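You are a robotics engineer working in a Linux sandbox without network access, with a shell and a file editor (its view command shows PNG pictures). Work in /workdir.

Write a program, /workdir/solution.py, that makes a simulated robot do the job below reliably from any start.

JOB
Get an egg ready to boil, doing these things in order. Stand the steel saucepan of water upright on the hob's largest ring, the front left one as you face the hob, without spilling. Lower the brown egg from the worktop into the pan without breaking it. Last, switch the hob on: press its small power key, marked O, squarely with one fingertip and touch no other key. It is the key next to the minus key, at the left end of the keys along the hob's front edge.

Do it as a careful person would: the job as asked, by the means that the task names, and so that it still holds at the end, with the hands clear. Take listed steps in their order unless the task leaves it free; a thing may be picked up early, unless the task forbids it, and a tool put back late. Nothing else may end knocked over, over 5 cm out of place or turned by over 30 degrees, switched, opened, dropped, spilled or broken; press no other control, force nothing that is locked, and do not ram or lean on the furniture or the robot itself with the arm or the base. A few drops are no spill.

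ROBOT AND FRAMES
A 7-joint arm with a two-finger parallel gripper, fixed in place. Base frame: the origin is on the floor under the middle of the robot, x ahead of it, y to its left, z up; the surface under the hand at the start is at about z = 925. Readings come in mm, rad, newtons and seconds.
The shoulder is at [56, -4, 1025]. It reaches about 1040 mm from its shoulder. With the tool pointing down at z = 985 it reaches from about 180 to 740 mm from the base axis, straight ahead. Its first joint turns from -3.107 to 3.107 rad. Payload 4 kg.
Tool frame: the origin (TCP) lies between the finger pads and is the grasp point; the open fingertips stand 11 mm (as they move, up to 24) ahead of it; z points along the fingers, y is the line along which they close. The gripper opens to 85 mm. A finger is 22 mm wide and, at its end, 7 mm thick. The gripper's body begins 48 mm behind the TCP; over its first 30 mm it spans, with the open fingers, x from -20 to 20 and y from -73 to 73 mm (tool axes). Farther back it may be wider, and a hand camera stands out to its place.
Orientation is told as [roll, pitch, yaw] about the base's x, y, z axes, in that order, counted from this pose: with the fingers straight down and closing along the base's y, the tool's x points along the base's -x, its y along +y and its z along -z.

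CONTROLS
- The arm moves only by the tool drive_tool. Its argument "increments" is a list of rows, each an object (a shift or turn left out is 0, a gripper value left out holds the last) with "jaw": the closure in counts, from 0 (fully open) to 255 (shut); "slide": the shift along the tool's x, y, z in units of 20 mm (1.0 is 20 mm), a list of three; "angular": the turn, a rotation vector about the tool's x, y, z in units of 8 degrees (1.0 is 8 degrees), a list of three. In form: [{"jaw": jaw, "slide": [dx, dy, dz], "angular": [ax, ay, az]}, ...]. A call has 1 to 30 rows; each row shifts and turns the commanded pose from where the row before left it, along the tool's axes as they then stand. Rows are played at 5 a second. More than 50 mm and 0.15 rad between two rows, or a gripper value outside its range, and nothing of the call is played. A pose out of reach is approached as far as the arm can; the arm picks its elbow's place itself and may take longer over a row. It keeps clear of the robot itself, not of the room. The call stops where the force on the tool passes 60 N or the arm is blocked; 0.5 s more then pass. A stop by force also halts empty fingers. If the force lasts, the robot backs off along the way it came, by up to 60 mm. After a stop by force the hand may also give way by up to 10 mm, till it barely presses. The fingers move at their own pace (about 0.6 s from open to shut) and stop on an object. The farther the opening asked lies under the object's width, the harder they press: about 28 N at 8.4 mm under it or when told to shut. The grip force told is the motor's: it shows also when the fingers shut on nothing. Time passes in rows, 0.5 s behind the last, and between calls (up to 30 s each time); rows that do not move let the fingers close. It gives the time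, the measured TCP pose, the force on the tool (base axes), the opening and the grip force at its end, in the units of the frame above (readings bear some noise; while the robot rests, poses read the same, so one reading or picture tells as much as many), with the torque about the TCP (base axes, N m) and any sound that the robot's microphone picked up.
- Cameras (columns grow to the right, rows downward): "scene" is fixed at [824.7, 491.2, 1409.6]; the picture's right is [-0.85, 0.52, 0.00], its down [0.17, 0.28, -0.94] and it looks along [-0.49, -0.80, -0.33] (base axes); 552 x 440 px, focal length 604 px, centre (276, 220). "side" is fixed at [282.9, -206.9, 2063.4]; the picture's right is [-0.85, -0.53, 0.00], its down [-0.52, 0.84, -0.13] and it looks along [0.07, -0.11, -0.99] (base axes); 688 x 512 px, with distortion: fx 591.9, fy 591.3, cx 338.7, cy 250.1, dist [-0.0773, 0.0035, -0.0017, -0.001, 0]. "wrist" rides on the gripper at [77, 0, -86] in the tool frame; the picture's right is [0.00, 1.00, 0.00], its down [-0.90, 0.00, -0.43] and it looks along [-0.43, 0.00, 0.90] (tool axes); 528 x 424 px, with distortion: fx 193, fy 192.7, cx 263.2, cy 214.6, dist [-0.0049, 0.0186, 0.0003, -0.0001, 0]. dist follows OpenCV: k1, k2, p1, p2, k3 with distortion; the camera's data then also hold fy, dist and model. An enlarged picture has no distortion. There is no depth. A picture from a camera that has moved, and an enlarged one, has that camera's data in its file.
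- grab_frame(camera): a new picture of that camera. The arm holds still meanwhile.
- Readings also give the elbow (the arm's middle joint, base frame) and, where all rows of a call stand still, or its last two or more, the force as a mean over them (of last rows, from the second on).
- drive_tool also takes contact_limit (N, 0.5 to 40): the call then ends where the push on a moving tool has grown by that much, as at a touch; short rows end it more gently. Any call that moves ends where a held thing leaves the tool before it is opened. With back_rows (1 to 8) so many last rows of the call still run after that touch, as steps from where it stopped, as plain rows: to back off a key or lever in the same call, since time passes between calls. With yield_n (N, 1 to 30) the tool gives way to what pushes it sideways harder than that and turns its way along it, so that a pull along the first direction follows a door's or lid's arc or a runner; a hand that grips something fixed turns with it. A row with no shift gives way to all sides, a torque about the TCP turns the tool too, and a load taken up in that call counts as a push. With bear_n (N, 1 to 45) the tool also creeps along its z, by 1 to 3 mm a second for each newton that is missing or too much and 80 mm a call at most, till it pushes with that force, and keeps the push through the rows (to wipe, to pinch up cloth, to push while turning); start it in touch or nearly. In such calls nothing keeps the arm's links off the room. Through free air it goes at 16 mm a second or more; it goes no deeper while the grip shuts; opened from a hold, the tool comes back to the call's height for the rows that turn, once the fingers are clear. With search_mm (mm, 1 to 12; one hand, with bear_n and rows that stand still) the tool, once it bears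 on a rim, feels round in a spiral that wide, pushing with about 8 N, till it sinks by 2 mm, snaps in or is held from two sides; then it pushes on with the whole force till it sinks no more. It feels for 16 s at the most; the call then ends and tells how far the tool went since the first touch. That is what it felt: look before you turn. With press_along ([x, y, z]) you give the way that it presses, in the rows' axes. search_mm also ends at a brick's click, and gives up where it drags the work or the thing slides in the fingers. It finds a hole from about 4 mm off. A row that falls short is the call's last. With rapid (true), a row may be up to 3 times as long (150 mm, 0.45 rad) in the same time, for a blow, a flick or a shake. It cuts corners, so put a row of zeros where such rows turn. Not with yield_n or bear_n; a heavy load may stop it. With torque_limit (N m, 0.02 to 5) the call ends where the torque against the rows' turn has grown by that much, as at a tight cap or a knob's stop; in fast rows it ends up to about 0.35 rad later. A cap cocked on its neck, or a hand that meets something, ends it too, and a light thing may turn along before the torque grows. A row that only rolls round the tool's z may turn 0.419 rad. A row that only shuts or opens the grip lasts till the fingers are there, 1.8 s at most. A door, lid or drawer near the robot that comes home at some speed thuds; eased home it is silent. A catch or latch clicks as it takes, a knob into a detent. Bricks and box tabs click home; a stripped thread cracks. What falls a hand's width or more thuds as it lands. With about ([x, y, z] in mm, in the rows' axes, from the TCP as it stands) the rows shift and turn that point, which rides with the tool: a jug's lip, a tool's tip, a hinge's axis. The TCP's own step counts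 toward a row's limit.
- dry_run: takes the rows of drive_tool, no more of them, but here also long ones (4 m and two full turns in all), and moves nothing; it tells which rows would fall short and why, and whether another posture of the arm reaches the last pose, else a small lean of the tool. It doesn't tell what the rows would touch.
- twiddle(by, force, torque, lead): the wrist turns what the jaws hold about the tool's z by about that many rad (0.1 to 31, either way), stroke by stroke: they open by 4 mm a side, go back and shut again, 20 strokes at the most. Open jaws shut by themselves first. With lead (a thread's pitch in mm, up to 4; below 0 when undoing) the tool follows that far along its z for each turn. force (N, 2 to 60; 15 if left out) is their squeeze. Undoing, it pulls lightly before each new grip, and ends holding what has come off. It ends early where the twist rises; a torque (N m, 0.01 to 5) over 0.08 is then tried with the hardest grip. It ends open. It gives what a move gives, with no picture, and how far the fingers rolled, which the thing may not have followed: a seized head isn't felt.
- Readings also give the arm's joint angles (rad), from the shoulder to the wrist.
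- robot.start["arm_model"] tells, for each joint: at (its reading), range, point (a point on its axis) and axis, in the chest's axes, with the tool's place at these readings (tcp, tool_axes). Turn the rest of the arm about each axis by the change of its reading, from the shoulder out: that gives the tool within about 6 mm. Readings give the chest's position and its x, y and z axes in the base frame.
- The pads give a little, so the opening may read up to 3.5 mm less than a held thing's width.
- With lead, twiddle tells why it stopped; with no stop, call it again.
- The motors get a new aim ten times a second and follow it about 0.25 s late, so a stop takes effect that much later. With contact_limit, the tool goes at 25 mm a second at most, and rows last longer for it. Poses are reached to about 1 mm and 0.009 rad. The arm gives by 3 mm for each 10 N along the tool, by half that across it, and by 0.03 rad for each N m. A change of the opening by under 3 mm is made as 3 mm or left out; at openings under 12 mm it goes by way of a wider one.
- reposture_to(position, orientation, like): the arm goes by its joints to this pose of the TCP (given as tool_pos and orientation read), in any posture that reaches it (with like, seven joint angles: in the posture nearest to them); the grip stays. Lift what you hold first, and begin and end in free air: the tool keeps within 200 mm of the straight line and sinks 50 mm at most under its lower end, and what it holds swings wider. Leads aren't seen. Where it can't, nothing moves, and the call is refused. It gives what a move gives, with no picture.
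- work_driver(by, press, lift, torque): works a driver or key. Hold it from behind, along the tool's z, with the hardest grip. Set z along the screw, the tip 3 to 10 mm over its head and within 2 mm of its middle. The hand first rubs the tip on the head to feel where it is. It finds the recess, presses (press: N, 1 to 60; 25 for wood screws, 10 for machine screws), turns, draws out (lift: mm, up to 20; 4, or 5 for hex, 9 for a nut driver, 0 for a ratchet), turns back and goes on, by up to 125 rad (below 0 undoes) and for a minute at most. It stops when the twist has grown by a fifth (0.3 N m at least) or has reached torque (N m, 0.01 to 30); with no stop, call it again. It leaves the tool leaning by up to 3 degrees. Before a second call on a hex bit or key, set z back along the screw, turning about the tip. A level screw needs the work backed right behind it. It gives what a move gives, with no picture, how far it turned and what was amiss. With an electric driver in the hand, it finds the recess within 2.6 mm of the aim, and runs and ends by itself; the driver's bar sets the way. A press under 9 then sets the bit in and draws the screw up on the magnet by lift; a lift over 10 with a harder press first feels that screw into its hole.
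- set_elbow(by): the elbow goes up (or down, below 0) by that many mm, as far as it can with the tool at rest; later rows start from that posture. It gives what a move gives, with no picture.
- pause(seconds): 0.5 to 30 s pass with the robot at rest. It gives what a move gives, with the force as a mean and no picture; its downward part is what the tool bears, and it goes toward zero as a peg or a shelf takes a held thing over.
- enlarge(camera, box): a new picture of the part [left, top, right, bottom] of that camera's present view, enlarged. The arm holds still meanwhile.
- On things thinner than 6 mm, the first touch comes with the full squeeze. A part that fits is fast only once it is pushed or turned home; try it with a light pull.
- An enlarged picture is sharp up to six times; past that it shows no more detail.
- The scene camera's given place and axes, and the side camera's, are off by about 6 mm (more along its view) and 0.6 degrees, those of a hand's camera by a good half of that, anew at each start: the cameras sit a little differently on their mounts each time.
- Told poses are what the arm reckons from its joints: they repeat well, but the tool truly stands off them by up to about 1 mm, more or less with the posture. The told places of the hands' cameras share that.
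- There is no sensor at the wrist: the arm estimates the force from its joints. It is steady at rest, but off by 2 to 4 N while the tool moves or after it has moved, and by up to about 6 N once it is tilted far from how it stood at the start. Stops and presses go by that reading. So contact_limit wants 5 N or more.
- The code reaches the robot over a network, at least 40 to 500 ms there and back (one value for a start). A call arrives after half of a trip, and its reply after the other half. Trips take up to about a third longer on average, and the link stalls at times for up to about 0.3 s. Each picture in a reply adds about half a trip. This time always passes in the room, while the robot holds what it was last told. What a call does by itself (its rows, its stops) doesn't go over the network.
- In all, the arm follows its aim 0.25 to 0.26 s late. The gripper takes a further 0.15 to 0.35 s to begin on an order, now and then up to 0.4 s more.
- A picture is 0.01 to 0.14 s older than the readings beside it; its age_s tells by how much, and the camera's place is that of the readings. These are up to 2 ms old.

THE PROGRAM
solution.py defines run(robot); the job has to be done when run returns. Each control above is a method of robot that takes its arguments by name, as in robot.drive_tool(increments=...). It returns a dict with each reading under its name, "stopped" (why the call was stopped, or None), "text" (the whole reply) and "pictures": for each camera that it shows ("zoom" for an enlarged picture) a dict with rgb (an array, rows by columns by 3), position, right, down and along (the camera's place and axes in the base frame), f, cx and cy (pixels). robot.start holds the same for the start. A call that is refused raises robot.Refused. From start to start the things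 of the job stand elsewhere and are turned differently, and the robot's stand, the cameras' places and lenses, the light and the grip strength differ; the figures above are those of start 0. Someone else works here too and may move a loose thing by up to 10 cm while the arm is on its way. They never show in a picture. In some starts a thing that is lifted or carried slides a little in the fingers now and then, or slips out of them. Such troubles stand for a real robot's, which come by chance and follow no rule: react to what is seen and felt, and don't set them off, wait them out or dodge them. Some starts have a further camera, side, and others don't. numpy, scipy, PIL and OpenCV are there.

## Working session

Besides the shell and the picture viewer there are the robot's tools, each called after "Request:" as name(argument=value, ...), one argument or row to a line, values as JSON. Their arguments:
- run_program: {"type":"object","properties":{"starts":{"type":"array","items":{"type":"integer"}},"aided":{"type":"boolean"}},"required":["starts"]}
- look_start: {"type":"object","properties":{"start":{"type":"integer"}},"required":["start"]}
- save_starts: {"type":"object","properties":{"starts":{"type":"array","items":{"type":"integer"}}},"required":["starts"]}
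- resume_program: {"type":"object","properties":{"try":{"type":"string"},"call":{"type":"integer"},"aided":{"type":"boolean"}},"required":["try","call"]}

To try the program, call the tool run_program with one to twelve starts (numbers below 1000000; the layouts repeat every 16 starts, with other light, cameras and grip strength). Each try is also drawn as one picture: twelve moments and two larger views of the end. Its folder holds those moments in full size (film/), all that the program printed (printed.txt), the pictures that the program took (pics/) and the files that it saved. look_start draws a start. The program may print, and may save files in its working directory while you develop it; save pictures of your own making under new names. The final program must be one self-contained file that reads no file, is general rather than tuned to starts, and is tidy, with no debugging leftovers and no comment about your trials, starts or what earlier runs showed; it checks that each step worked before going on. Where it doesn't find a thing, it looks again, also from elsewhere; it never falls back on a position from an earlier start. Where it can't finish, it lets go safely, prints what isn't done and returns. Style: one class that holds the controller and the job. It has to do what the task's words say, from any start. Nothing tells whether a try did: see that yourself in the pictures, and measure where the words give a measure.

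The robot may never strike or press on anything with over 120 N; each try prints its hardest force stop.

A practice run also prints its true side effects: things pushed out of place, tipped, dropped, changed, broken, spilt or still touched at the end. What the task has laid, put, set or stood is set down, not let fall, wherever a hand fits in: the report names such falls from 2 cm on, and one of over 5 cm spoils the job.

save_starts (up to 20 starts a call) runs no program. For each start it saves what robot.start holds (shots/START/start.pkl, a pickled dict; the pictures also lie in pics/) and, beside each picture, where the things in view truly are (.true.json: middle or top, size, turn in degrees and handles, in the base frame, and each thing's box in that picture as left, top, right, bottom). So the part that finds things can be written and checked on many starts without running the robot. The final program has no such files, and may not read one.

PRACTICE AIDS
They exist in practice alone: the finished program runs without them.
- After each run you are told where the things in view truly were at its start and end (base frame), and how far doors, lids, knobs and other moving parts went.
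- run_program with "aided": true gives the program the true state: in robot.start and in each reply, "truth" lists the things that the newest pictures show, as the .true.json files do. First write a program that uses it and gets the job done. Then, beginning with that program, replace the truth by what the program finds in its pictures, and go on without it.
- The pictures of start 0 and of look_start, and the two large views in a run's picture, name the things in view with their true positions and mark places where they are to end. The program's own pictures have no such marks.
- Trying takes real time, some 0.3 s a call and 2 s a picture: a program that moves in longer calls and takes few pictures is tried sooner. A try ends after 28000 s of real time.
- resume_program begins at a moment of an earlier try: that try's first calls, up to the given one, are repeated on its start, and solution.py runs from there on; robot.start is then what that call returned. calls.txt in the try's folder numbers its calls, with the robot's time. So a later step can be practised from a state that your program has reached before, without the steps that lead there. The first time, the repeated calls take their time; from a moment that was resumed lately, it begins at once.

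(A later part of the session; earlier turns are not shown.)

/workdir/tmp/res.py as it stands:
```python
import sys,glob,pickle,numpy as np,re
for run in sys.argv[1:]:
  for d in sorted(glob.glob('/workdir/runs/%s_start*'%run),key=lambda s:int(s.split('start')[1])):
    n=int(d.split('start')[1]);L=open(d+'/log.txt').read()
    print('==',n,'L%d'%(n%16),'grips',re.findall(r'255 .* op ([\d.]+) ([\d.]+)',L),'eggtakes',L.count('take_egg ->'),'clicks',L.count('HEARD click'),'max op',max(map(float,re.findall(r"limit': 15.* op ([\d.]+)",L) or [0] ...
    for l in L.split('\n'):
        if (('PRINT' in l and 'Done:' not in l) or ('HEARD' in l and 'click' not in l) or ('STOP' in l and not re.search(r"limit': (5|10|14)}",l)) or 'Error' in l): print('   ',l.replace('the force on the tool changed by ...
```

Request:
run_program(
  starts=[4015,4008,4009,4024,4025,4011,4012,4040],
  aided=true,
)

```text
start 4015: the program ran to its end; ended at 147 s after 71 calls; force stops 0; side effects: none; picture: runs/012_start4015/film.png
truly, at the start (base frame, mm): saucepan middle [506.0, -153.0, 986.0], turned 75.0 degrees; hob front left ring top [254.0, -612.0, 931.0], turned -135.0 degrees; egg middle [382.0, -360.0, 945.0], turned -107.0 degrees; hob power key middle [123.0, -505.0, 931.0], slid to -0.0 (shut 0.0, open 2.0); hob minus key middle [95.0, -533.0, 931.0], slid to -0.0 (shut 0.0, open 2.0); hob plus key middle [66.0, -561.0, 931.0], slid to -0.0 (shut 0.0, open 2.0)
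truly, at the end (base frame, mm): saucepan middle [325.0, -600.0, 992.0], turned 10.0 degrees; hob front left ring top [254.0, -612.0, 931.0], turned -135.0 degrees; egg middle [258.0, -633.0, 956.0], turned -71.0 degrees; hob power key middle [123.0, -505.0, 931.0], slid to -0.0 (shut 0.0, open 2.0); hob minus key middle [95.0, -533.0, 931.0], slid to -0.0 (shut 0.0, open 2.0); hob plus key middle [66.0, -561.0, 931.0], slid to -0.0 (shut 0.0, open 2.0); hob one zone key middle [24.0, -604.0, 931.0], slid to -0.0 (shut 0.0, open 2.0); hob two zone key middle [-4.0, -632.0, 931.0], slid to -0.0 (shut 0.0, open 2.0); hob three zone key middle [-33.0, -660.0, 931.0], slid to -0.0 (shut 0.0, open 2.0); hob four zone key middle [-61.0, -689.0, 931.0], slid to -0.0 (shut 0.0, open 2.0)
truly, parts that move: hob power key slides from 0 (shut) to 2 (open) mm: -0 at the start, -0 to 0.7 on the way, -0 at the end; hob minus key slides from 0 (shut) to 2 (open) mm: -0 at the start, -0 to -0 on the way, -0 at the end; hob plus key slides from 0 (shut) to 2 (open) mm: -0 at the start, -0 to -0 on the way, -0 at the end; hob one zone key slides from 0 (shut) to 2 (open) mm: -0 at the start, -0 to -0 on the way, -0 at the end; hob two zone key slides from 0 (shut) to 2 (open) mm: -0 at the start, -0 to -0 on the way, -0 at the end; hob three zone key slides from 0 (shut) to 2 (open) mm: -0 at the start, -0 to -0 on the way, -0 at the end; hob four zone key slides from 0 (shut) to 2 (open) mm: -0 at the start, -0 to -0 on the way, -0 at the end; kettle switch turns from 0 (shut) to 14 (open) degrees: 0 at the start, 0 to 0 on the way, 0 at the end

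start 4008: the program ran to its end; ended at 142 s after 68 calls; force stops 0; side effects: none; picture: runs/012_start4008/film.png
truly, at the start (base frame, mm): saucepan middle [540.0, -295.0, 986.0], turned -135.0 degrees; hob front left ring top [290.0, -647.0, 931.0], turned -135.0 degrees; egg middle [306.0, -358.0, 945.0], turned -22.0 degrees; hob power key middle [158.0, -540.0, 931.0], slid to -0.0 (shut 0.0, open 2.0)
truly, at the end (base frame, mm): saucepan middle [234.0, -699.0, 992.0], turned -136.0 degrees; hob front left ring top [290.0, -647.0, 931.0], turned -135.0 degrees; egg middle [295.0, -666.0, 956.0], turned -64.0 degrees; hob power key middle [158.0, -540.0, 931.0], slid to -0.0 (shut 0.0, open 2.0); hob minus key middle [130.0, -569.0, 931.0], slid to -0.0 (shut 0.0, open 2.0); hob plus key middle [102.0, -597.0, 931.0], slid to -0.0 (shut 0.0, open 2.0); hob one zone key middle [59.0, -639.0, 931.0], slid to -0.0 (shut 0.0, open 2.0); hob two zone key middle [31.0, -668.0, 931.0], slid to -0.0 (shut 0.0, open 2.0); hob three zone key middle [3.0, -696.0, 931.0], slid to -0.0 (shut 0.0, open 2.0); hob four zone key middle [-25.0, -724.0, 931.0], slid to -0.0 (shut 0.0, open 2.0)
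truly, parts that move: hob power key slides from 0 (shut) to 2 (open) mm: -0 at the start, -0 to 1.1 on the way, -0 at the end; hob minus key slides from 0 (shut) to 2 (open) mm: -0 at the start, -0 to -0 on the way, -0 at the end; hob plus key slides from 0 (shut) to 2 (open) mm: -0 at the start, -0 to -0 on the way, -0 at the end; hob one zone key slides from 0 (shut) to 2 (open) mm: -0 at the start, -0 to -0 on the way, -0 at the end; hob two zone key slides from 0 (shut) to 2 (open) mm: -0 at the start, -0 to -0 on the way, -0 at the end; hob three zone key slides from 0 (shut) to 2 (open) mm: -0 at the start, -0 to -0 on the way, -0 at the end; hob four zone key slides from 0 (shut) to 2 (open) mm: -0 at the start, -0 to -0 on the way, -0 at the end; cutlery drawer slides from 0 (shut) to 410 (open) mm: 0 at the start, 0 to 0 on the way, 0 at the end

start 4009: the program ran to its end; ended at 185 s after 84 calls; force stops 0; side effects: none; picture: runs/012_start4009/film.png
truly, at the start (base frame, mm): saucepan middle [469.0, -379.0, 986.0], turned -128.0 degrees; hob front left ring top [290.0, -647.0, 931.0], turned -135.0 degrees; egg middle [305.0, -285.0, 945.0], turned 99.0 degrees; hob power key middle [158.0, -540.0, 931.0], slid to -0.0 (shut 0.0, open 2.0)
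truly, at the end (base frame, mm): saucepan middle [244.0, -707.0, 992.0], turned -126.0 degrees; hob front left ring top [290.0, -647.0, 931.0], turned -135.0 degrees; egg middle [299.0, -662.0, 956.0], turned 119.0 degrees; hob power key middle [158.0, -540.0, 931.0], slid to -0.0 (shut 0.0, open 2.0); hob minus key middle [130.0, -568.0, 931.0], slid to -0.0 (shut 0.0, open 2.0); hob plus key middle [102.0, -597.0, 931.0], slid to -0.0 (shut 0.0, open 2.0); hob one zone key middle [60.0, -639.0, 931.0], slid to -0.0 (shut 0.0, open 2.0); hob two zone key middle [31.0, -668.0, 931.0], slid to -0.0 (shut 0.0, open 2.0); hob three zone key middle [3.0, -696.0, 931.0], slid to -0.0 (shut 0.0, open 2.0); hob four zone key middle [-25.0, -724.0, 931.0], slid to -0.0 (shut 0.0, open 2.0)
truly, parts that move: hob power key slides from 0 (shut) to 2 (open) mm: -0 at the start, -0 to 1.3 on the way, -0 at the end; hob minus key slides from 0 (shut) to 2 (open) mm: -0 at the start, -0 to -0 on the way, -0 at the end; hob plus key slides from 0 (shut) to 2 (open) mm: -0 at the start, -0 to -0 on the way, -0 at the end; hob one zone key slides from 0 (shut) to 2 (open) mm: -0 at the start, -0 to -0 on the way, -0 at the end; hob two zone key slides from 0 (shut) to 2 (open) mm: -0 at the start, -0 to -0 on the way, -0 at the end; hob three zone key slides from 0 (shut) to 2 (open) mm: -0 at the start, -0 to -0 on the way, -0 at the end; hob four zone key slides from 0 (shut) to 2 (open) mm: -0 at the start, -0 to -0 on the way, -0 at the end; kettle switch turns from 0 (shut) to 14 (open) degrees: 0 at the start, 0 to 0 on the way, 0 at the end

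start 4024: the program ran to its end; ended at 147 s after 67 calls; force stops 0; side effects: none; picture: runs/012_start4024/film.png
truly, at the start (base frame, mm): saucepan middle [540.0, -295.0, 986.0], turned -135.0 degrees; hob front left ring top [290.0, -647.0, 931.0], turned -135.0 degrees; egg middle [306.0, -358.0, 945.0], turned -22.0 degrees; hob power key middle [158.0, -540.0, 931.0], slid to -0.0 (shut 0.0, open 2.0); hob minus key middle [130.0, -568.0, 931.0], slid to -0.0 (shut 0.0, open 2.0); hob plus key middle [102.0, -597.0, 931.0], slid to -0.0 (shut 0.0, open 2.0); hob one zone key middle [60.0, -639.0, 931.0], slid to -0.0 (shut 0.0, open 2.0); hob two zone key middle [31.0, -668.0, 931.0], slid to -0.0 (shut 0.0, open 2.0)
truly, at the end (base frame, mm): saucepan middle [235.0, -699.0, 992.0], turned -136.0 degrees; hob front left ring top [290.0, -647.0, 931.0], turned -135.0 degrees; egg middle [298.0, -666.0, 956.0], turned -70.0 degrees; hob power key middle [158.0, -540.0, 931.0], slid to -0.0 (shut 0.0, open 2.0); hob minus key middle [130.0, -568.0, 931.0], slid to -0.0 (shut 0.0, open 2.0); hob plus key middle [102.0, -597.0, 931.0], slid to -0.0 (shut 0.0, open 2.0); hob one zone key middle [60.0, -639.0, 931.0], slid to -0.0 (shut 0.0, open 2.0); hob two zone key middle [31.0, -668.0, 931.0], slid to -0.0 (shut 0.0, open 2.0); hob three zone key middle [3.0, -696.0, 931.0], slid to -0.0 (shut 0.0, open 2.0); hob four zone key middle [-25.0, -724.0, 931.0], slid to -0.0 (shut 0.0, open 2.0)
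truly, parts that move: hob power key slides from 0 (shut) to 2 (open) mm: -0 at the start, -0 to 1.3 on the way, -0 at the end; hob minus key slides from 0 (shut) to 2 (open) mm: -0 at the start, -0 to -0 on the way, -0 at the end; hob plus key slides from 0 (shut) to 2 (open) mm: -0 at the start, -0 to -0 on the way, -0 at the end; hob one zone key slides from 0 (shut) to 2 (open) mm: -0 at the start, -0 to -0 on the way, -0 at the end; hob two zone key slides from 0 (shut) to 2 (open) mm: -0 at the start, -0 to -0 on the way, -0 at the end; hob three zone key slides from 0 (shut) to 2 (open) mm: -0 at the start, -0 to -0 on the way, -0 at the end; hob four zone key slides from 0 (shut) to 2 (open) mm: -0 at the start, -0 to -0 on the way, -0 at the end; cutlery drawer slides from 0 (shut) to 410 (open) mm: 0 at the start, 0 to 0 on the way, 0 at the end

start 4025: the program ran to its end; ended at 154 s after 68 calls; force stops 0; side effects: none; picture: runs/012_start4025/film.png
truly, at the start (base frame, mm): saucepan middle [469.0, -379.0, 986.0], turned -128.0 degrees; hob front left ring top [290.0, -647.0, 931.0], turned -135.0 degrees; egg middle [304.0, -285.0, 945.0], turned 99.0 degrees; hob power key middle [158.0, -540.0, 931.0], slid to -0.0 (shut 0.0, open 2.0)
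truly, at the end (base frame, mm): saucepan middle [244.0, -702.0, 992.0], turned -126.0 degrees; hob front left ring top [290.0, -647.0, 931.0], turned -135.0 degrees; egg middle [296.0, -657.0, 956.0], turned 113.0 degrees; hob power key middle [158.0, -540.0, 931.0], slid to -0.0 (shut 0.0, open 2.0); hob minus key middle [130.0, -569.0, 931.0], slid to -0.0 (shut 0.0, open 2.0); hob plus key middle [102.0, -597.0, 931.0], slid to -0.0 (shut 0.0, open 2.0); hob one zone key middle [59.0, -639.0, 931.0], slid to -0.0 (shut 0.0, open 2.0); hob two zone key middle [31.0, -668.0, 931.0], slid to -0.0 (shut 0.0, open 2.0); hob three zone key middle [3.0, -696.0, 931.0], slid to -0.0 (shut 0.0, open 2.0); hob four zone key middle [-25.0, -724.0, 931.0], slid to -0.0 (shut 0.0, open 2.0); cutlery drawer middle [142.0, -727.0, 787.0], slid to 0.0 (shut 0.0, open 410.0)
truly, parts that move: hob power key slides from 0 (shut) to 2 (open) mm: -0 at the start, -0 to 1.1 on the way, -0 at the end; hob minus key slides from 0 (shut) to 2 (open) mm: -0 at the start, -0 to -0 on the way, -0 at the end; hob plus key slides from 0 (shut) to 2 (open) mm: -0 at the start, -0 to -0 on the way, -0 at the end; hob one zone key slides from 0 (shut) to 2 (open) mm: -0 at the start, -0 to -0 on the way, -0 at the end; hob two zone key slides from 0 (shut) to 2 (open) mm: -0 at the start, -0 to -0 on the way, -0 at the end; hob three zone key slides from 0 (shut) to 2 (open) mm: -0 at the start, -0 to -0 on the way, -0 at the end; hob four zone key slides from 0 (shut) to 2 (open) mm: -0 at the start, -0 to -0 on the way, -0 at the end; cutlery drawer slides from 0 (shut) to 410 (open) mm: 0 at the start, 0 to 0 on the way, 0 at the end

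start 4011: the program ran to its end; ended at 148 s after 71 calls; force stops 0; side effects: none; picture: runs/012_start4011/film.png
truly, at the start (base frame, mm): saucepan middle [465.0, -272.0, 986.0], turned 49.0 degrees; hob front left ring top [255.0, -612.0, 931.0], turned -135.0 degrees; egg middle [228.0, -298.0, 945.0], turned 30.0 degrees; hob power key middle [123.0, -505.0, 931.0], slid to -0.0 (shut 0.0, open 2.0); hob minus key middle [95.0, -533.0, 931.0], slid to -0.0 (shut 0.0, open 2.0); hob plus key middle [67.0, -561.0, 931.0], slid to -0.0 (shut 0.0, open 2.0); hob one zone key middle [24.0, -604.0, 931.0], slid to -0.0 (shut 0.0, open 2.0); hob two zone key middle [-4.0, -632.0, 931.0], slid to -0.0 (shut 0.0, open 2.0); hob three zone key middle [-32.0, -660.0, 931.0], slid to -0.0 (shut 0.0, open 2.0)
truly, at the end (base frame, mm): saucepan middle [306.0, -555.0, 992.0], turned 48.0 degrees; hob front left ring top [255.0, -612.0, 931.0], turned -135.0 degrees; egg middle [263.0, -631.0, 956.0], turned 107.0 degrees; hob power key middle [123.0, -505.0, 931.0], slid to -0.0 (shut 0.0, open 2.0); hob minus key middle [95.0, -533.0, 931.0], slid to -0.0 (shut 0.0, open 2.0); hob plus key middle [67.0, -561.0, 931.0], slid to -0.0 (shut 0.0, open 2.0); hob one zone key middle [24.0, -604.0, 931.0], slid to -0.0 (shut 0.0, open 2.0); hob two zone key middle [-4.0, -632.0, 931.0], slid to -0.0 (shut 0.0, open 2.0); hob three zone key middle [-32.0, -660.0, 931.0], slid to -0.0 (shut 0.0, open 2.0); hob four zone key middle [-61.0, -689.0, 931.0], slid to -0.0 (shut 0.0, open 2.0); cutlery drawer middle [107.0, -692.0, 787.0], slid to 0.0 (shut 0.0, open 410.0)
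truly, parts that move: hob power key slides from 0 (shut) to 2 (open) mm: -0 at the start, -0 to 1.3 on the way, -0 at the end; hob minus key slides from 0 (shut) to 2 (open) mm: -0 at the start, -0 to -0 on the way, -0 at the end; hob plus key slides from 0 (shut) to 2 (open) mm: -0 at the start, -0 to -0 on the way, -0 at the end; hob one zone key slides from 0 (shut) to 2 (open) mm: -0 at the start, -0 to -0 on the way, -0 at the end; hob two zone key slides from 0 (shut) to 2 (open) mm: -0 at the start, -0 to -0 on the way, -0 at the end; hob three zone key slides from 0 (shut) to 2 (open) mm: -0 at the start, -0 to -0 on the way, -0 at the end; hob four zone key slides from 0 (shut) to 2 (open) mm: -0 at the start, -0 to -0 on the way, -0 at the end; cutlery drawer slides from 0 (shut) to 410 (open) mm: 0 at the start, 0 to 0 on the way, 0 at the end

start 4012: the program ran to its end; ended at 165 s after 70 calls; force stops 0; side effects: none; picture: runs/012_start4012/film.png
truly, at the start (base frame, mm): saucepan middle [443.0, -345.0, 986.0], turned -142.0 degrees; hob front left ring top [255.0, -612.0, 931.0], turned -135.0 degrees; egg middle [286.0, -227.0, 945.0], turned 176.0 degrees; hob power key middle [123.0, -505.0, 931.0], slid to -0.0 (shut 0.0, open 2.0)
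truly, at the end (base frame, mm): saucepan middle [206.0, -671.0, 992.0], turned -131.0 degrees; hob front left ring top [255.0, -612.0, 931.0], turned -135.0 degrees; egg middle [264.0, -635.0, 956.0], turned 109.0 degrees; hob power key middle [123.0, -505.0, 931.0], slid to -0.0 (shut 0.0, open 2.0); hob minus key middle [95.0, -533.0, 931.0], slid to -0.0 (shut 0.0, open 2.0); hob plus key middle [67.0, -561.0, 931.0], slid to -0.0 (shut 0.0, open 2.0); hob one zone key middle [24.0, -604.0, 931.0], slid to -0.0 (shut 0.0, open 2.0); hob two zone key middle [-4.0, -632.0, 931.0], slid to -0.0 (shut 0.0, open 2.0); hob three zone key middle [-32.0, -660.0, 931.0], slid to -0.0 (shut 0.0, open 2.0); hob four zone key middle [-61.0, -689.0, 931.0], slid to -0.0 (shut 0.0, open 2.0)
truly, parts that move: hob power key slides from 0 (shut) to 2 (open) mm: -0 at the start, -0 to 1.2 on the way, -0 at the end; hob minus key slides from 0 (shut) to 2 (open) mm: -0 at the start, -0 to -0 on the way, -0 at the end; hob plus key slides from 0 (shut) to 2 (open) mm: -0 at the start, -0 to -0 on the way, -0 at the end; hob one zone key slides from 0 (shut) to 2 (open) mm: -0 at the start, -0 to -0 on the way, -0 at the end; hob two zone key slides from 0 (shut) to 2 (open) mm: -0 at the start, -0 to -0 on the way, -0 at the end; hob three zone key slides from 0 (shut) to 2 (open) mm: -0 at the start, -0 to -0 on the way, -0 at the end; hob four zone key slides from 0 (shut) to 2 (open) mm: -0 at the start, -0 to -0 on the way, -0 at the end; kettle switch turns from 0 (shut) to 14 (open) degrees: 0 at the start, 0 to 0 on the way, 0 at the end

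start 4040: the program ran to its end; ended at 149 s after 69 calls; force stops 0; side effects: none; picture: runs/012_start4040/film.png
truly, at the start (base frame, mm): saucepan middle [540.0, -295.0, 986.0], turned -135.0 degrees; hob front left ring top [290.0, -647.0, 931.0], turned -135.0 degrees; egg middle [306.0, -358.0, 945.0], turned -22.0 degrees; hob power key middle [158.0, -540.0, 931.0], slid to -0.0 (shut 0.0, open 2.0); hob minus key middle [130.0, -569.0, 931.0], slid to -0.0 (shut 0.0, open 2.0); hob plus key middle [102.0, -597.0, 931.0], slid to -0.0 (shut 0.0, open 2.0); hob one zone key middle [59.0, -639.0, 931.0], slid to -0.0 (shut 0.0, open 2.0)
truly, at the end (base frame, mm): saucepan middle [235.0, -700.0, 992.0], turned -136.0 degrees; hob front left ring top [290.0, -647.0, 931.0], turned -135.0 degrees; egg middle [300.0, -668.0, 956.0], turned -68.0 degrees; hob power key middle [158.0, -540.0, 931.0], slid to -0.0 (shut 0.0, open 2.0); hob minus key middle [130.0, -569.0, 931.0], slid to -0.0 (shut 0.0, open 2.0); hob plus key middle [102.0, -597.0, 931.0], slid to -0.0 (shut 0.0, open 2.0); hob one zone key middle [59.0, -639.0, 931.0], slid to -0.0 (shut 0.0, open 2.0); hob two zone key middle [31.0, -668.0, 931.0], slid to -0.0 (shut 0.0, open 2.0); hob three zone key middle [3.0, -696.0, 931.0], slid to -0.0 (shut 0.0, open 2.0); hob four zone key middle [-25.0, -724.0, 931.0], slid to -0.0 (shut 0.0, open 2.0)
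truly, parts that move: hob power key slides from 0 (shut) to 2 (open) mm: -0 at the start, -0 to 0.9 on the way, -0 at the end; hob minus key slides from 0 (shut) to 2 (open) mm: -0 at the start, -0 to -0 on the way, -0 at the end; hob plus key slides from 0 (shut) to 2 (open) mm: -0 at the start, -0 to -0 on the way, -0 at the end; hob one zone key slides from 0 (shut) to 2 (open) mm: -0 at the start, -0 to -0 on the way, -0 at the end; hob two zone key slides from 0 (shut) to 2 (open) mm: -0 at the start, -0 to -0 on the way, -0 at the end; hob three zone key slides from 0 (shut) to 2 (open) mm: -0 at the start, -0 to -0 on the way, -0 at the end; hob four zone key slides from 0 (shut) to 2 (open) mm: -0 at the start, -0 to -0 on the way, -0 at the end; cutlery drawer slides from 0 (shut) to 410 (open) mm: 0 at the start, 0 to 0 on the way, 0 at the end
```

```bash
cd /workdir; python3 tmp/res.py 012
```

```text
== 4008 L8 grips [('2.60', '23.40')] eggtakes 1 clicks 1 max op 3.3
== 4009 L9 grips [('2.80', '34.30'), ('2.80', '34.20')] eggtakes 1 clicks 1 max op 3.1
      #21 drive 6  {'cl': 15} t 48.60 [412.7, -320.9, 1030.0, -2.0, 0.06, -0.03] F [1.10 -1.60 -5.10] op 3.10 35.00 STOP stopped in row 5: touch; the commanded pose now lies on the row's line, as far along as the tool got
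== 4011 L11 grips [('5.20', '26.30')] eggtakes 1 clicks 1 max op 5.2
== 4012 L12 grips [('3.20', '22.10')] eggtakes 1 clicks 1 max op 3.6
== 4015 L15 grips [('5.20', '18.90')] eggtakes 1 clicks 1 max op 13.2
== 4024 L8 grips [('2.90', '17.00')] eggtakes 1 clicks 1 max op 7.2
== 4025 L9 grips [('2.90', '30.50')] eggtakes 1 clicks 1 max op 3.2
== 4040 L8 grips [('2.90', '31.70')] eggtakes 1 clicks 1 max op 3.3
```

```bash
cd /workdir && wc -l main.py dev.py solution.py && sed -n 1,330p main.py
```

```text
  944 main.py
   55 dev.py
  999 solution.py
 1998 total
"""Stand the saucepan on the hob's largest ring, lower the egg into it and switch the hob on.

Lengths are in mm and angles in rad.  Points of a level plane are complex numbers.  The hob's
frame has its origin in the largest ring, its real axis to the right and its imaginary axis
towards the wall.  A pose is [x, y, z, heading, lean x, lean y]: the heading is that of the
tool's x, and the lean tells which way and how far the fingers point away from straight down.
"""
import cv2
import numpy as np
from scipy.optimize import least_squares
from scipy.signal import fftconvolve
from scipy.spatial.transform import Rotation

# The hob and the furniture around it, in the hob's frame.
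WORKTOP_Z = 925.0
HOB_Z = 931.0
HOB_CORNERS = (-146 - 194j, 444 + 326j)
RINGS = ((0j, 105.0), (208j, 75.0), (297 - 10j, 75.0), (297 + 198j, 90.0))
POWER_KEY = 17.4 - 168.3j
KEY_TOP_Z = 932.5
KEY_MARK_RADIUS = 3.8
FRONT_EDGE = -272.0
BACK_EDGE = 335.0
CUPBOARD_FRONT = 5.0
KETTLE = -465 + 211j
KETTLE_RADIUS = 112.0

# The saucepan and the egg.
PAN_RADIUS = 85.0
RIM_RADIUS = 83.5
PAN_HEIGHT = 90.0
PAN_FLOOR = 4.0
WALL_FLARE = 0.055
HANDLE_END = 237.0
HANDLE_RADIUS = 11.0
EGG_AXES = np.array([27.5, 20.5, 20.5])

# The hand.
CAMERA_AT = np.array([77.0, 0.0, -86.0])
SIGHT = np.array([-0.13, 0.0, 0.99])
HAND_OUTLINE = np.array([95 - 25j, 95 + 25j, 20 + 73j, -20 + 73j, -40, -20 - 73j, 20 - 73j])
FINGER_THICKNESS = 7.0
WRIST_RADIUS = 70.0
MAX_TWIST = 2.55
FULL_OPENING = 85.0

# How the job is done.
TRAVEL_Z = 1100.0
RIM_GRIP_RADIUS = 81.5
RIM_GRIP_DEPTH = 20.0
PAN_LIFT = 28.0
PAN_LIFT_OVER_EGG = 65.0
RING_TOLERANCE = 12.0
EGG_GRIP_ABOVE = 9.0
KEY_OPENING = 40.0
KEY_FORCES = (10, 20, 35)
MAX_TRIES = 24
FORBIDDEN = 1e4


class EggCook:
    """Holds the arm's controller, what the cameras found, and the job."""

    def __init__(self, robot):
        self.robot = robot
        self.state = robot.start
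        self.mount = np.zeros(6)
        self.hob_origin = self.hob_right = None
        self.pan = self.handle = self.egg = self.egg_axis = None
        self.load = self.egg_hold = None
        self.full_squeeze = 28.0
        self.presses = 0
        self.hob_found = self.egg_in_pan = self.hob_on = False
        model = robot.start["arm_model"]
        joints = np.array(model["point"])
        chest = np.array(robot.start["chest position"])
        self.shoulder = chest + [joints[0, 0], joints[0, 1], joints[1, 2]]
        self.hand_length = np.linalg.norm(np.array(model["tcp"]) - joints[5])
        self.reach = np.linalg.norm(joints[[3, 5]] - joints[[1, 3]], axis=1).sum() - 12
        self.aim = self.measured()

    # ------------------------------------------------------------------ geometry

    @staticmethod
    def wrap(angle):
        return (angle + np.pi) % (2 * np.pi) - np.pi

    @staticmethod
    def points(xy, z):
        xy, z = np.broadcast_arrays(xy, z)
        return np.stack([xy.real, xy.imag, z], -1)

    @staticmethod
    def flat(points):
        return points[..., 0] + 1j * points[..., 1]

    @staticmethod
    def pose(xy, z, heading, lean=0j):
        xy, z, heading, lean = np.broadcast_arrays(xy, z, heading, lean)
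        return np.stack([xy.real, xy.imag, z, heading, lean.real, lean.imag], -1)

    @staticmethod
    def axes(pose):
        turn = Rotation.from_rotvec([pose[5], -pose[4], 0]) * Rotation.from_euler("z", pose[3])
        return turn.as_matrix() @ np.diag([1.0, -1.0, -1.0])

    def backed(self, pose, distance):
        """That pose drawn back along the fingers."""
        return pose - distance * np.r_[self.axes(pose)[:, 2], 0, 0, 0]

    def from_hob(self, place):
        return self.hob_origin + self.hob_right * place

    def to_hob(self, xy):
        return (xy - self.hob_origin) / self.hob_right

    def surface(self, xy):
        """The height of the hob or of the worktop at a place."""
        place, (low, high) = self.to_hob(xy), HOB_CORNERS
        on_hob = low.real < place.real < high.real and low.imag < place.imag < high.imag
        return HOB_Z if on_hob else WORKTOP_Z

    def outward(self, xy):
        """The level direction from the shoulder to a place."""
        way = xy - self.flat(self.shoulder)
        return way / np.abs(way)

    def wrist(self, poses):
        lean = poses[..., 4] + 1j * poses[..., 5]
        back = self.points(-lean * np.sinc(np.abs(lean) / np.pi), np.cos(np.abs(lean)))
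        return poses[..., :3] + self.hand_length * back

    def twist(self, poses):
        """About the angle of the last joint: the heading against the arm's own direction."""
        return self.wrap(poses[..., 3] - np.angle(self.outward(self.flat(self.wrist(poses)))))

    def leeway(self, poses):
        """How far the wrist stays from the end of its reach, its stop and the wall cupboards."""
        wrist = self.wrist(poses)
        room = np.minimum(self.reach - np.linalg.norm(wrist - self.shoulder, axis=-1),
                          100 * (MAX_TWIST - np.abs(self.twist(poses))))
        if self.hob_origin is None:
            return room
        return np.minimum(room, CUPBOARD_FRONT - WRIST_RADIUS - self.to_hob(self.flat(wrist)).imag)

    def least_lean(self, make, toward):
        """The poses make(lean) for the smallest lean in that direction that the arm can take."""
        for angle in np.arange(0, 0.9, 0.02):
            poses = make(angle * toward)
            if np.min(self.leeway(poses)) >= 0:
                return poses
        raise RuntimeError("a place is out of the arm's reach")

    # ------------------------------------------------------------------ controller

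    def call(self, name, **arguments):
        reply = getattr(self.robot, name)(**arguments)
        if self.presses and "click" in str(reply.get("heard", "")):
            self.hob_on = True
        if "tool_pos" in reply:
            self.state = reply
        return reply

    def measured(self):
        turn = Rotation.from_euler("xyz", self.state["orientation"]).as_matrix()
        axes = turn @ np.diag([-1.0, 1.0, -1.0])
        lean = self.flat(axes[:, 2]) / np.sinc(np.arccos(np.clip(-axes[2, 2], -1, 1)) / np.pi)
        side = Rotation.from_rotvec([-lean.imag, lean.real, 0]).apply(axes[:, 0])
        return np.array([*self.state["tool_pos"], np.angle(self.flat(side)), lean.real, lean.imag])

    def follow(self, poses, **options):
        """Plays one row for each pose.  Returns why the arm stopped short, or None."""
        for first in range(0, len(poses), 30):
            rows = []
            aim = self.aim
            for pose in poses[first:first + 30]:
                axes = self.axes(aim)
                turn = Rotation.from_matrix(axes.T @ self.axes(pose)).as_rotvec()
                rows.append({"slide": (axes.T @ (pose[:3] - aim[:3]) / 20).tolist(),
                             "angular": (turn / np.radians(8)).tolist()})
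                aim = pose
            stopped = self.call("drive_tool", increments=rows, **options)["stopped"]
            self.aim = self.measured() if stopped else np.array(aim)
            if stopped:
                return stopped
        return None

    def line(self, start, goal, step):
        """Poses along a straight line, turning the way that keeps the last joint off its stop."""
        change = goal - start
        swing = np.angle(self.outward(self.flat(self.wrist(goal)))
                         / self.outward(self.flat(self.wrist(start))))
        change[3] = swing + self.twist(goal) - self.twist(start)
        turn = abs(change[3]) + np.hypot(change[4], change[5])
        count = int(np.ceil(max(np.linalg.norm(change[:3]) / step, turn / 0.13, 1)))
        return start + np.arange(1, count + 1)[:, None] / count * change

    def move(self, goal, step=30.0, **options):
        return self.follow(self.line(self.aim, goal, step), **options)

    def go(self, goal, step=30.0):
        """A move through free air, which has to arrive."""
        for _ in range(3):
            stopped = self.move(goal, step)
            error = self.measured() - goal
            error[3] = self.wrap(error[3])
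            if np.linalg.norm(error[:3]) < 2 and np.abs(error[3:]).max() < 0.014:
                return
            if stopped:
                raise RuntimeError(stopped)
            self.aim = self.measured()
        if np.linalg.norm(error[:3]) > 6:
            raise RuntimeError("the arm does not get to where it is sent")

    def raised(self, pose, z):
        """That pose at least at height z, leaning outward as far as the reach calls for."""
        xy, lean = self.flat(pose), pose[4] + 1j * pose[5]
        return self.least_lean(lambda more: self.pose(xy, max(z, pose[2]), pose[3], lean + more),
                               self.outward(xy))

    def travel(self, goal):
        """Goes to a pose over the top of all that stands on the worktop."""
        if self.aim[2] < TRAVEL_Z - 1:
            self.go(self.raised(self.aim, TRAVEL_Z))
        if goal[2] < TRAVEL_Z - 1:
            self.go(self.raised(goal, TRAVEL_Z))
        self.go(goal)

    def grip(self, opening):
        """Asks for an opening and returns the one that the fingers come to."""
        jaw = int(np.clip(round(255 * (1 - opening / FULL_OPENING)), 0, 255))
        self.call("drive_tool", increments=[{"jaw": jaw}] * 4)
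        return self.state["opening"]

    def unwind(self):
        """Puts the elbow up and the last joint in the middle of its range."""
        xy = self.flat(self.aim)
        heading = float(np.angle(self.outward(xy)))
        try:
            self.call("reposture_to", position=self.aim[:3].tolist(),
                      orientation=[0.0, 0.0, float(self.wrap(heading + np.pi))],
                      like=[heading, 0.2, 0.0, 1.1, 0.0, 1.9, 0.0])
            self.aim = self.measured()
        except self.robot.Refused:
            turn = -self.state["joint angles"][6] * np.linspace(0, 1, 30)[:, None]
            self.follow(self.aim + turn * [0, 0, 0, 1, 0, 0])

    # ------------------------------------------------------------------ cameras

    def view(self, picture, on_hand):
        """A picture with its camera's data, in the form that the finders use."""
        rgb = cv2.GaussianBlur(picture["rgb"].astype(np.float32), (0, 0), 0.6)
        return {"log": np.log(rgb + 8), "on_hand": on_hand, "opening": self.state["opening"],
                "position": np.array(picture["position"], float),
                "axes": np.array([picture[name] for name in ("right", "down", "along")], float),
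                "focal": np.array([picture["f"], picture.get("fy", picture["f"])]),
                "centre": np.array([picture["cx"], picture["cy"]]),
                "dist": np.array(picture.get("dist", np.zeros(5)), float)}

    def snap(self):
        return self.view(self.call("grab_frame", camera="wrist")["pictures"]["wrist"], True)

    def placed(self, view, mount=None):
        """The camera's place and axes, corrected for how it sits on the hand."""
        if not view["on_hand"]:
            return view["position"], view["axes"]
        mount = self.mount if mount is None else mount
        return (view["position"] + mount[:3] @ view["axes"],
                Rotation.from_rotvec(mount[3:]).as_matrix() @ view["axes"])

    def sample(self, view, image, points):
        """The image's values where these points show, and which of them are in plain view."""
        position, axes = self.placed(view)
        local = (points - position) @ axes.T
        x, y = np.moveaxis(local[..., :2] / np.maximum(local[..., 2:], 1), -1, 0)
        k1, k2, p1, p2, k3 = view["dist"]
        r2 = x * x + y * y
        gain = 1 + r2 * (k1 + r2 * (k2 + r2 * k3))
        bent = np.stack([x * gain + 2 * p1 * x * y + p2 * (r2 + 2 * x * x),
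                         y * gain + 2 * p2 * x * y + p1 * (r2 + 2 * y * y)], -1)
        pixels = np.clip(view["centre"] + view["focal"] * bent, -9, 9999).astype(np.float32)
        seen = (pixels > 3).all(-1) & (pixels < np.array(image.shape[1::-1]) - 4).all(-1)
        seen &= r2 < (3.3 if view["on_hand"] else 1.0)
        if view["on_hand"]:
            gap = view["opening"] / FULL_OPENING
            inner = 0.36 * gap - 0.06
            edge = 0.08 + 0.06 * (1 - gap) + np.clip(np.abs(x) - inner - 0.2, 0, 0.25)
            seen &= (y < 0.68) & ((np.abs(x) < inner) | (y < edge))
        return cv2.remap(image, pixels, None, cv2.INTER_LINEAR, None, cv2.BORDER_REPLICATE), seen

    def look_at(self, xy, z, distance, turn=0.0):
        """Takes the hand's camera over a place and returns its picture."""
        to_wall = 1j * self.hob_right
        away = np.sqrt(self.outward(xy) / to_wall) * to_wall

        def make(lean):
            pose = self.pose(xy, z, np.angle(away) + turn, lean)
            pose[:3] -= self.axes(pose) @ (distance * SIGHT + CAMERA_AT)
            pose[2] = max(pose[2], TRAVEL_Z)
            return pose

        self.travel(self.least_lean(make, away))
        if self.state["opening"] < FULL_OPENING - 5:
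            self.grip(FULL_OPENING)
        return self.snap()

    @staticmethod
    def grid(low, high, cell):
        return (np.arange(low.real, high.real, cell)[None, :]
                + 1j * np.arange(low.imag, high.imag, cell)[:, None])

    @staticmethod
    def offsets(radius, cell):
        steps = cell * np.arange(-int(radius / cell), int(radius / cell) + 1)
        return steps[None, :] + 1j * steps[:, None]

    @staticmethod
    def peaks(score, count, apart):
        """The indices of the highest separate maxima."""
        top = score >= cv2.dilate(score, np.ones((apart, apart), np.uint8))
        order = np.argsort(-score[top])[:count]
        return [tuple(index) for index in np.argwhere(top)[order]]

    @staticmethod
    def crest(profiles, steps):
        """Where each profile is highest, between its samples, and how high."""
        index = np.clip(profiles.argmax(1), 1, len(steps) - 2)
        before, top, after = (profiles[np.arange(len(index)), index + k] for k in (-1, 0, 1))
        shift = np.clip(0.5 * (after - before) / np.maximum(2 * top - before - after, 1e-6), -1, 1)
        return steps[index] + shift * (steps[1] - steps[0]), top
```

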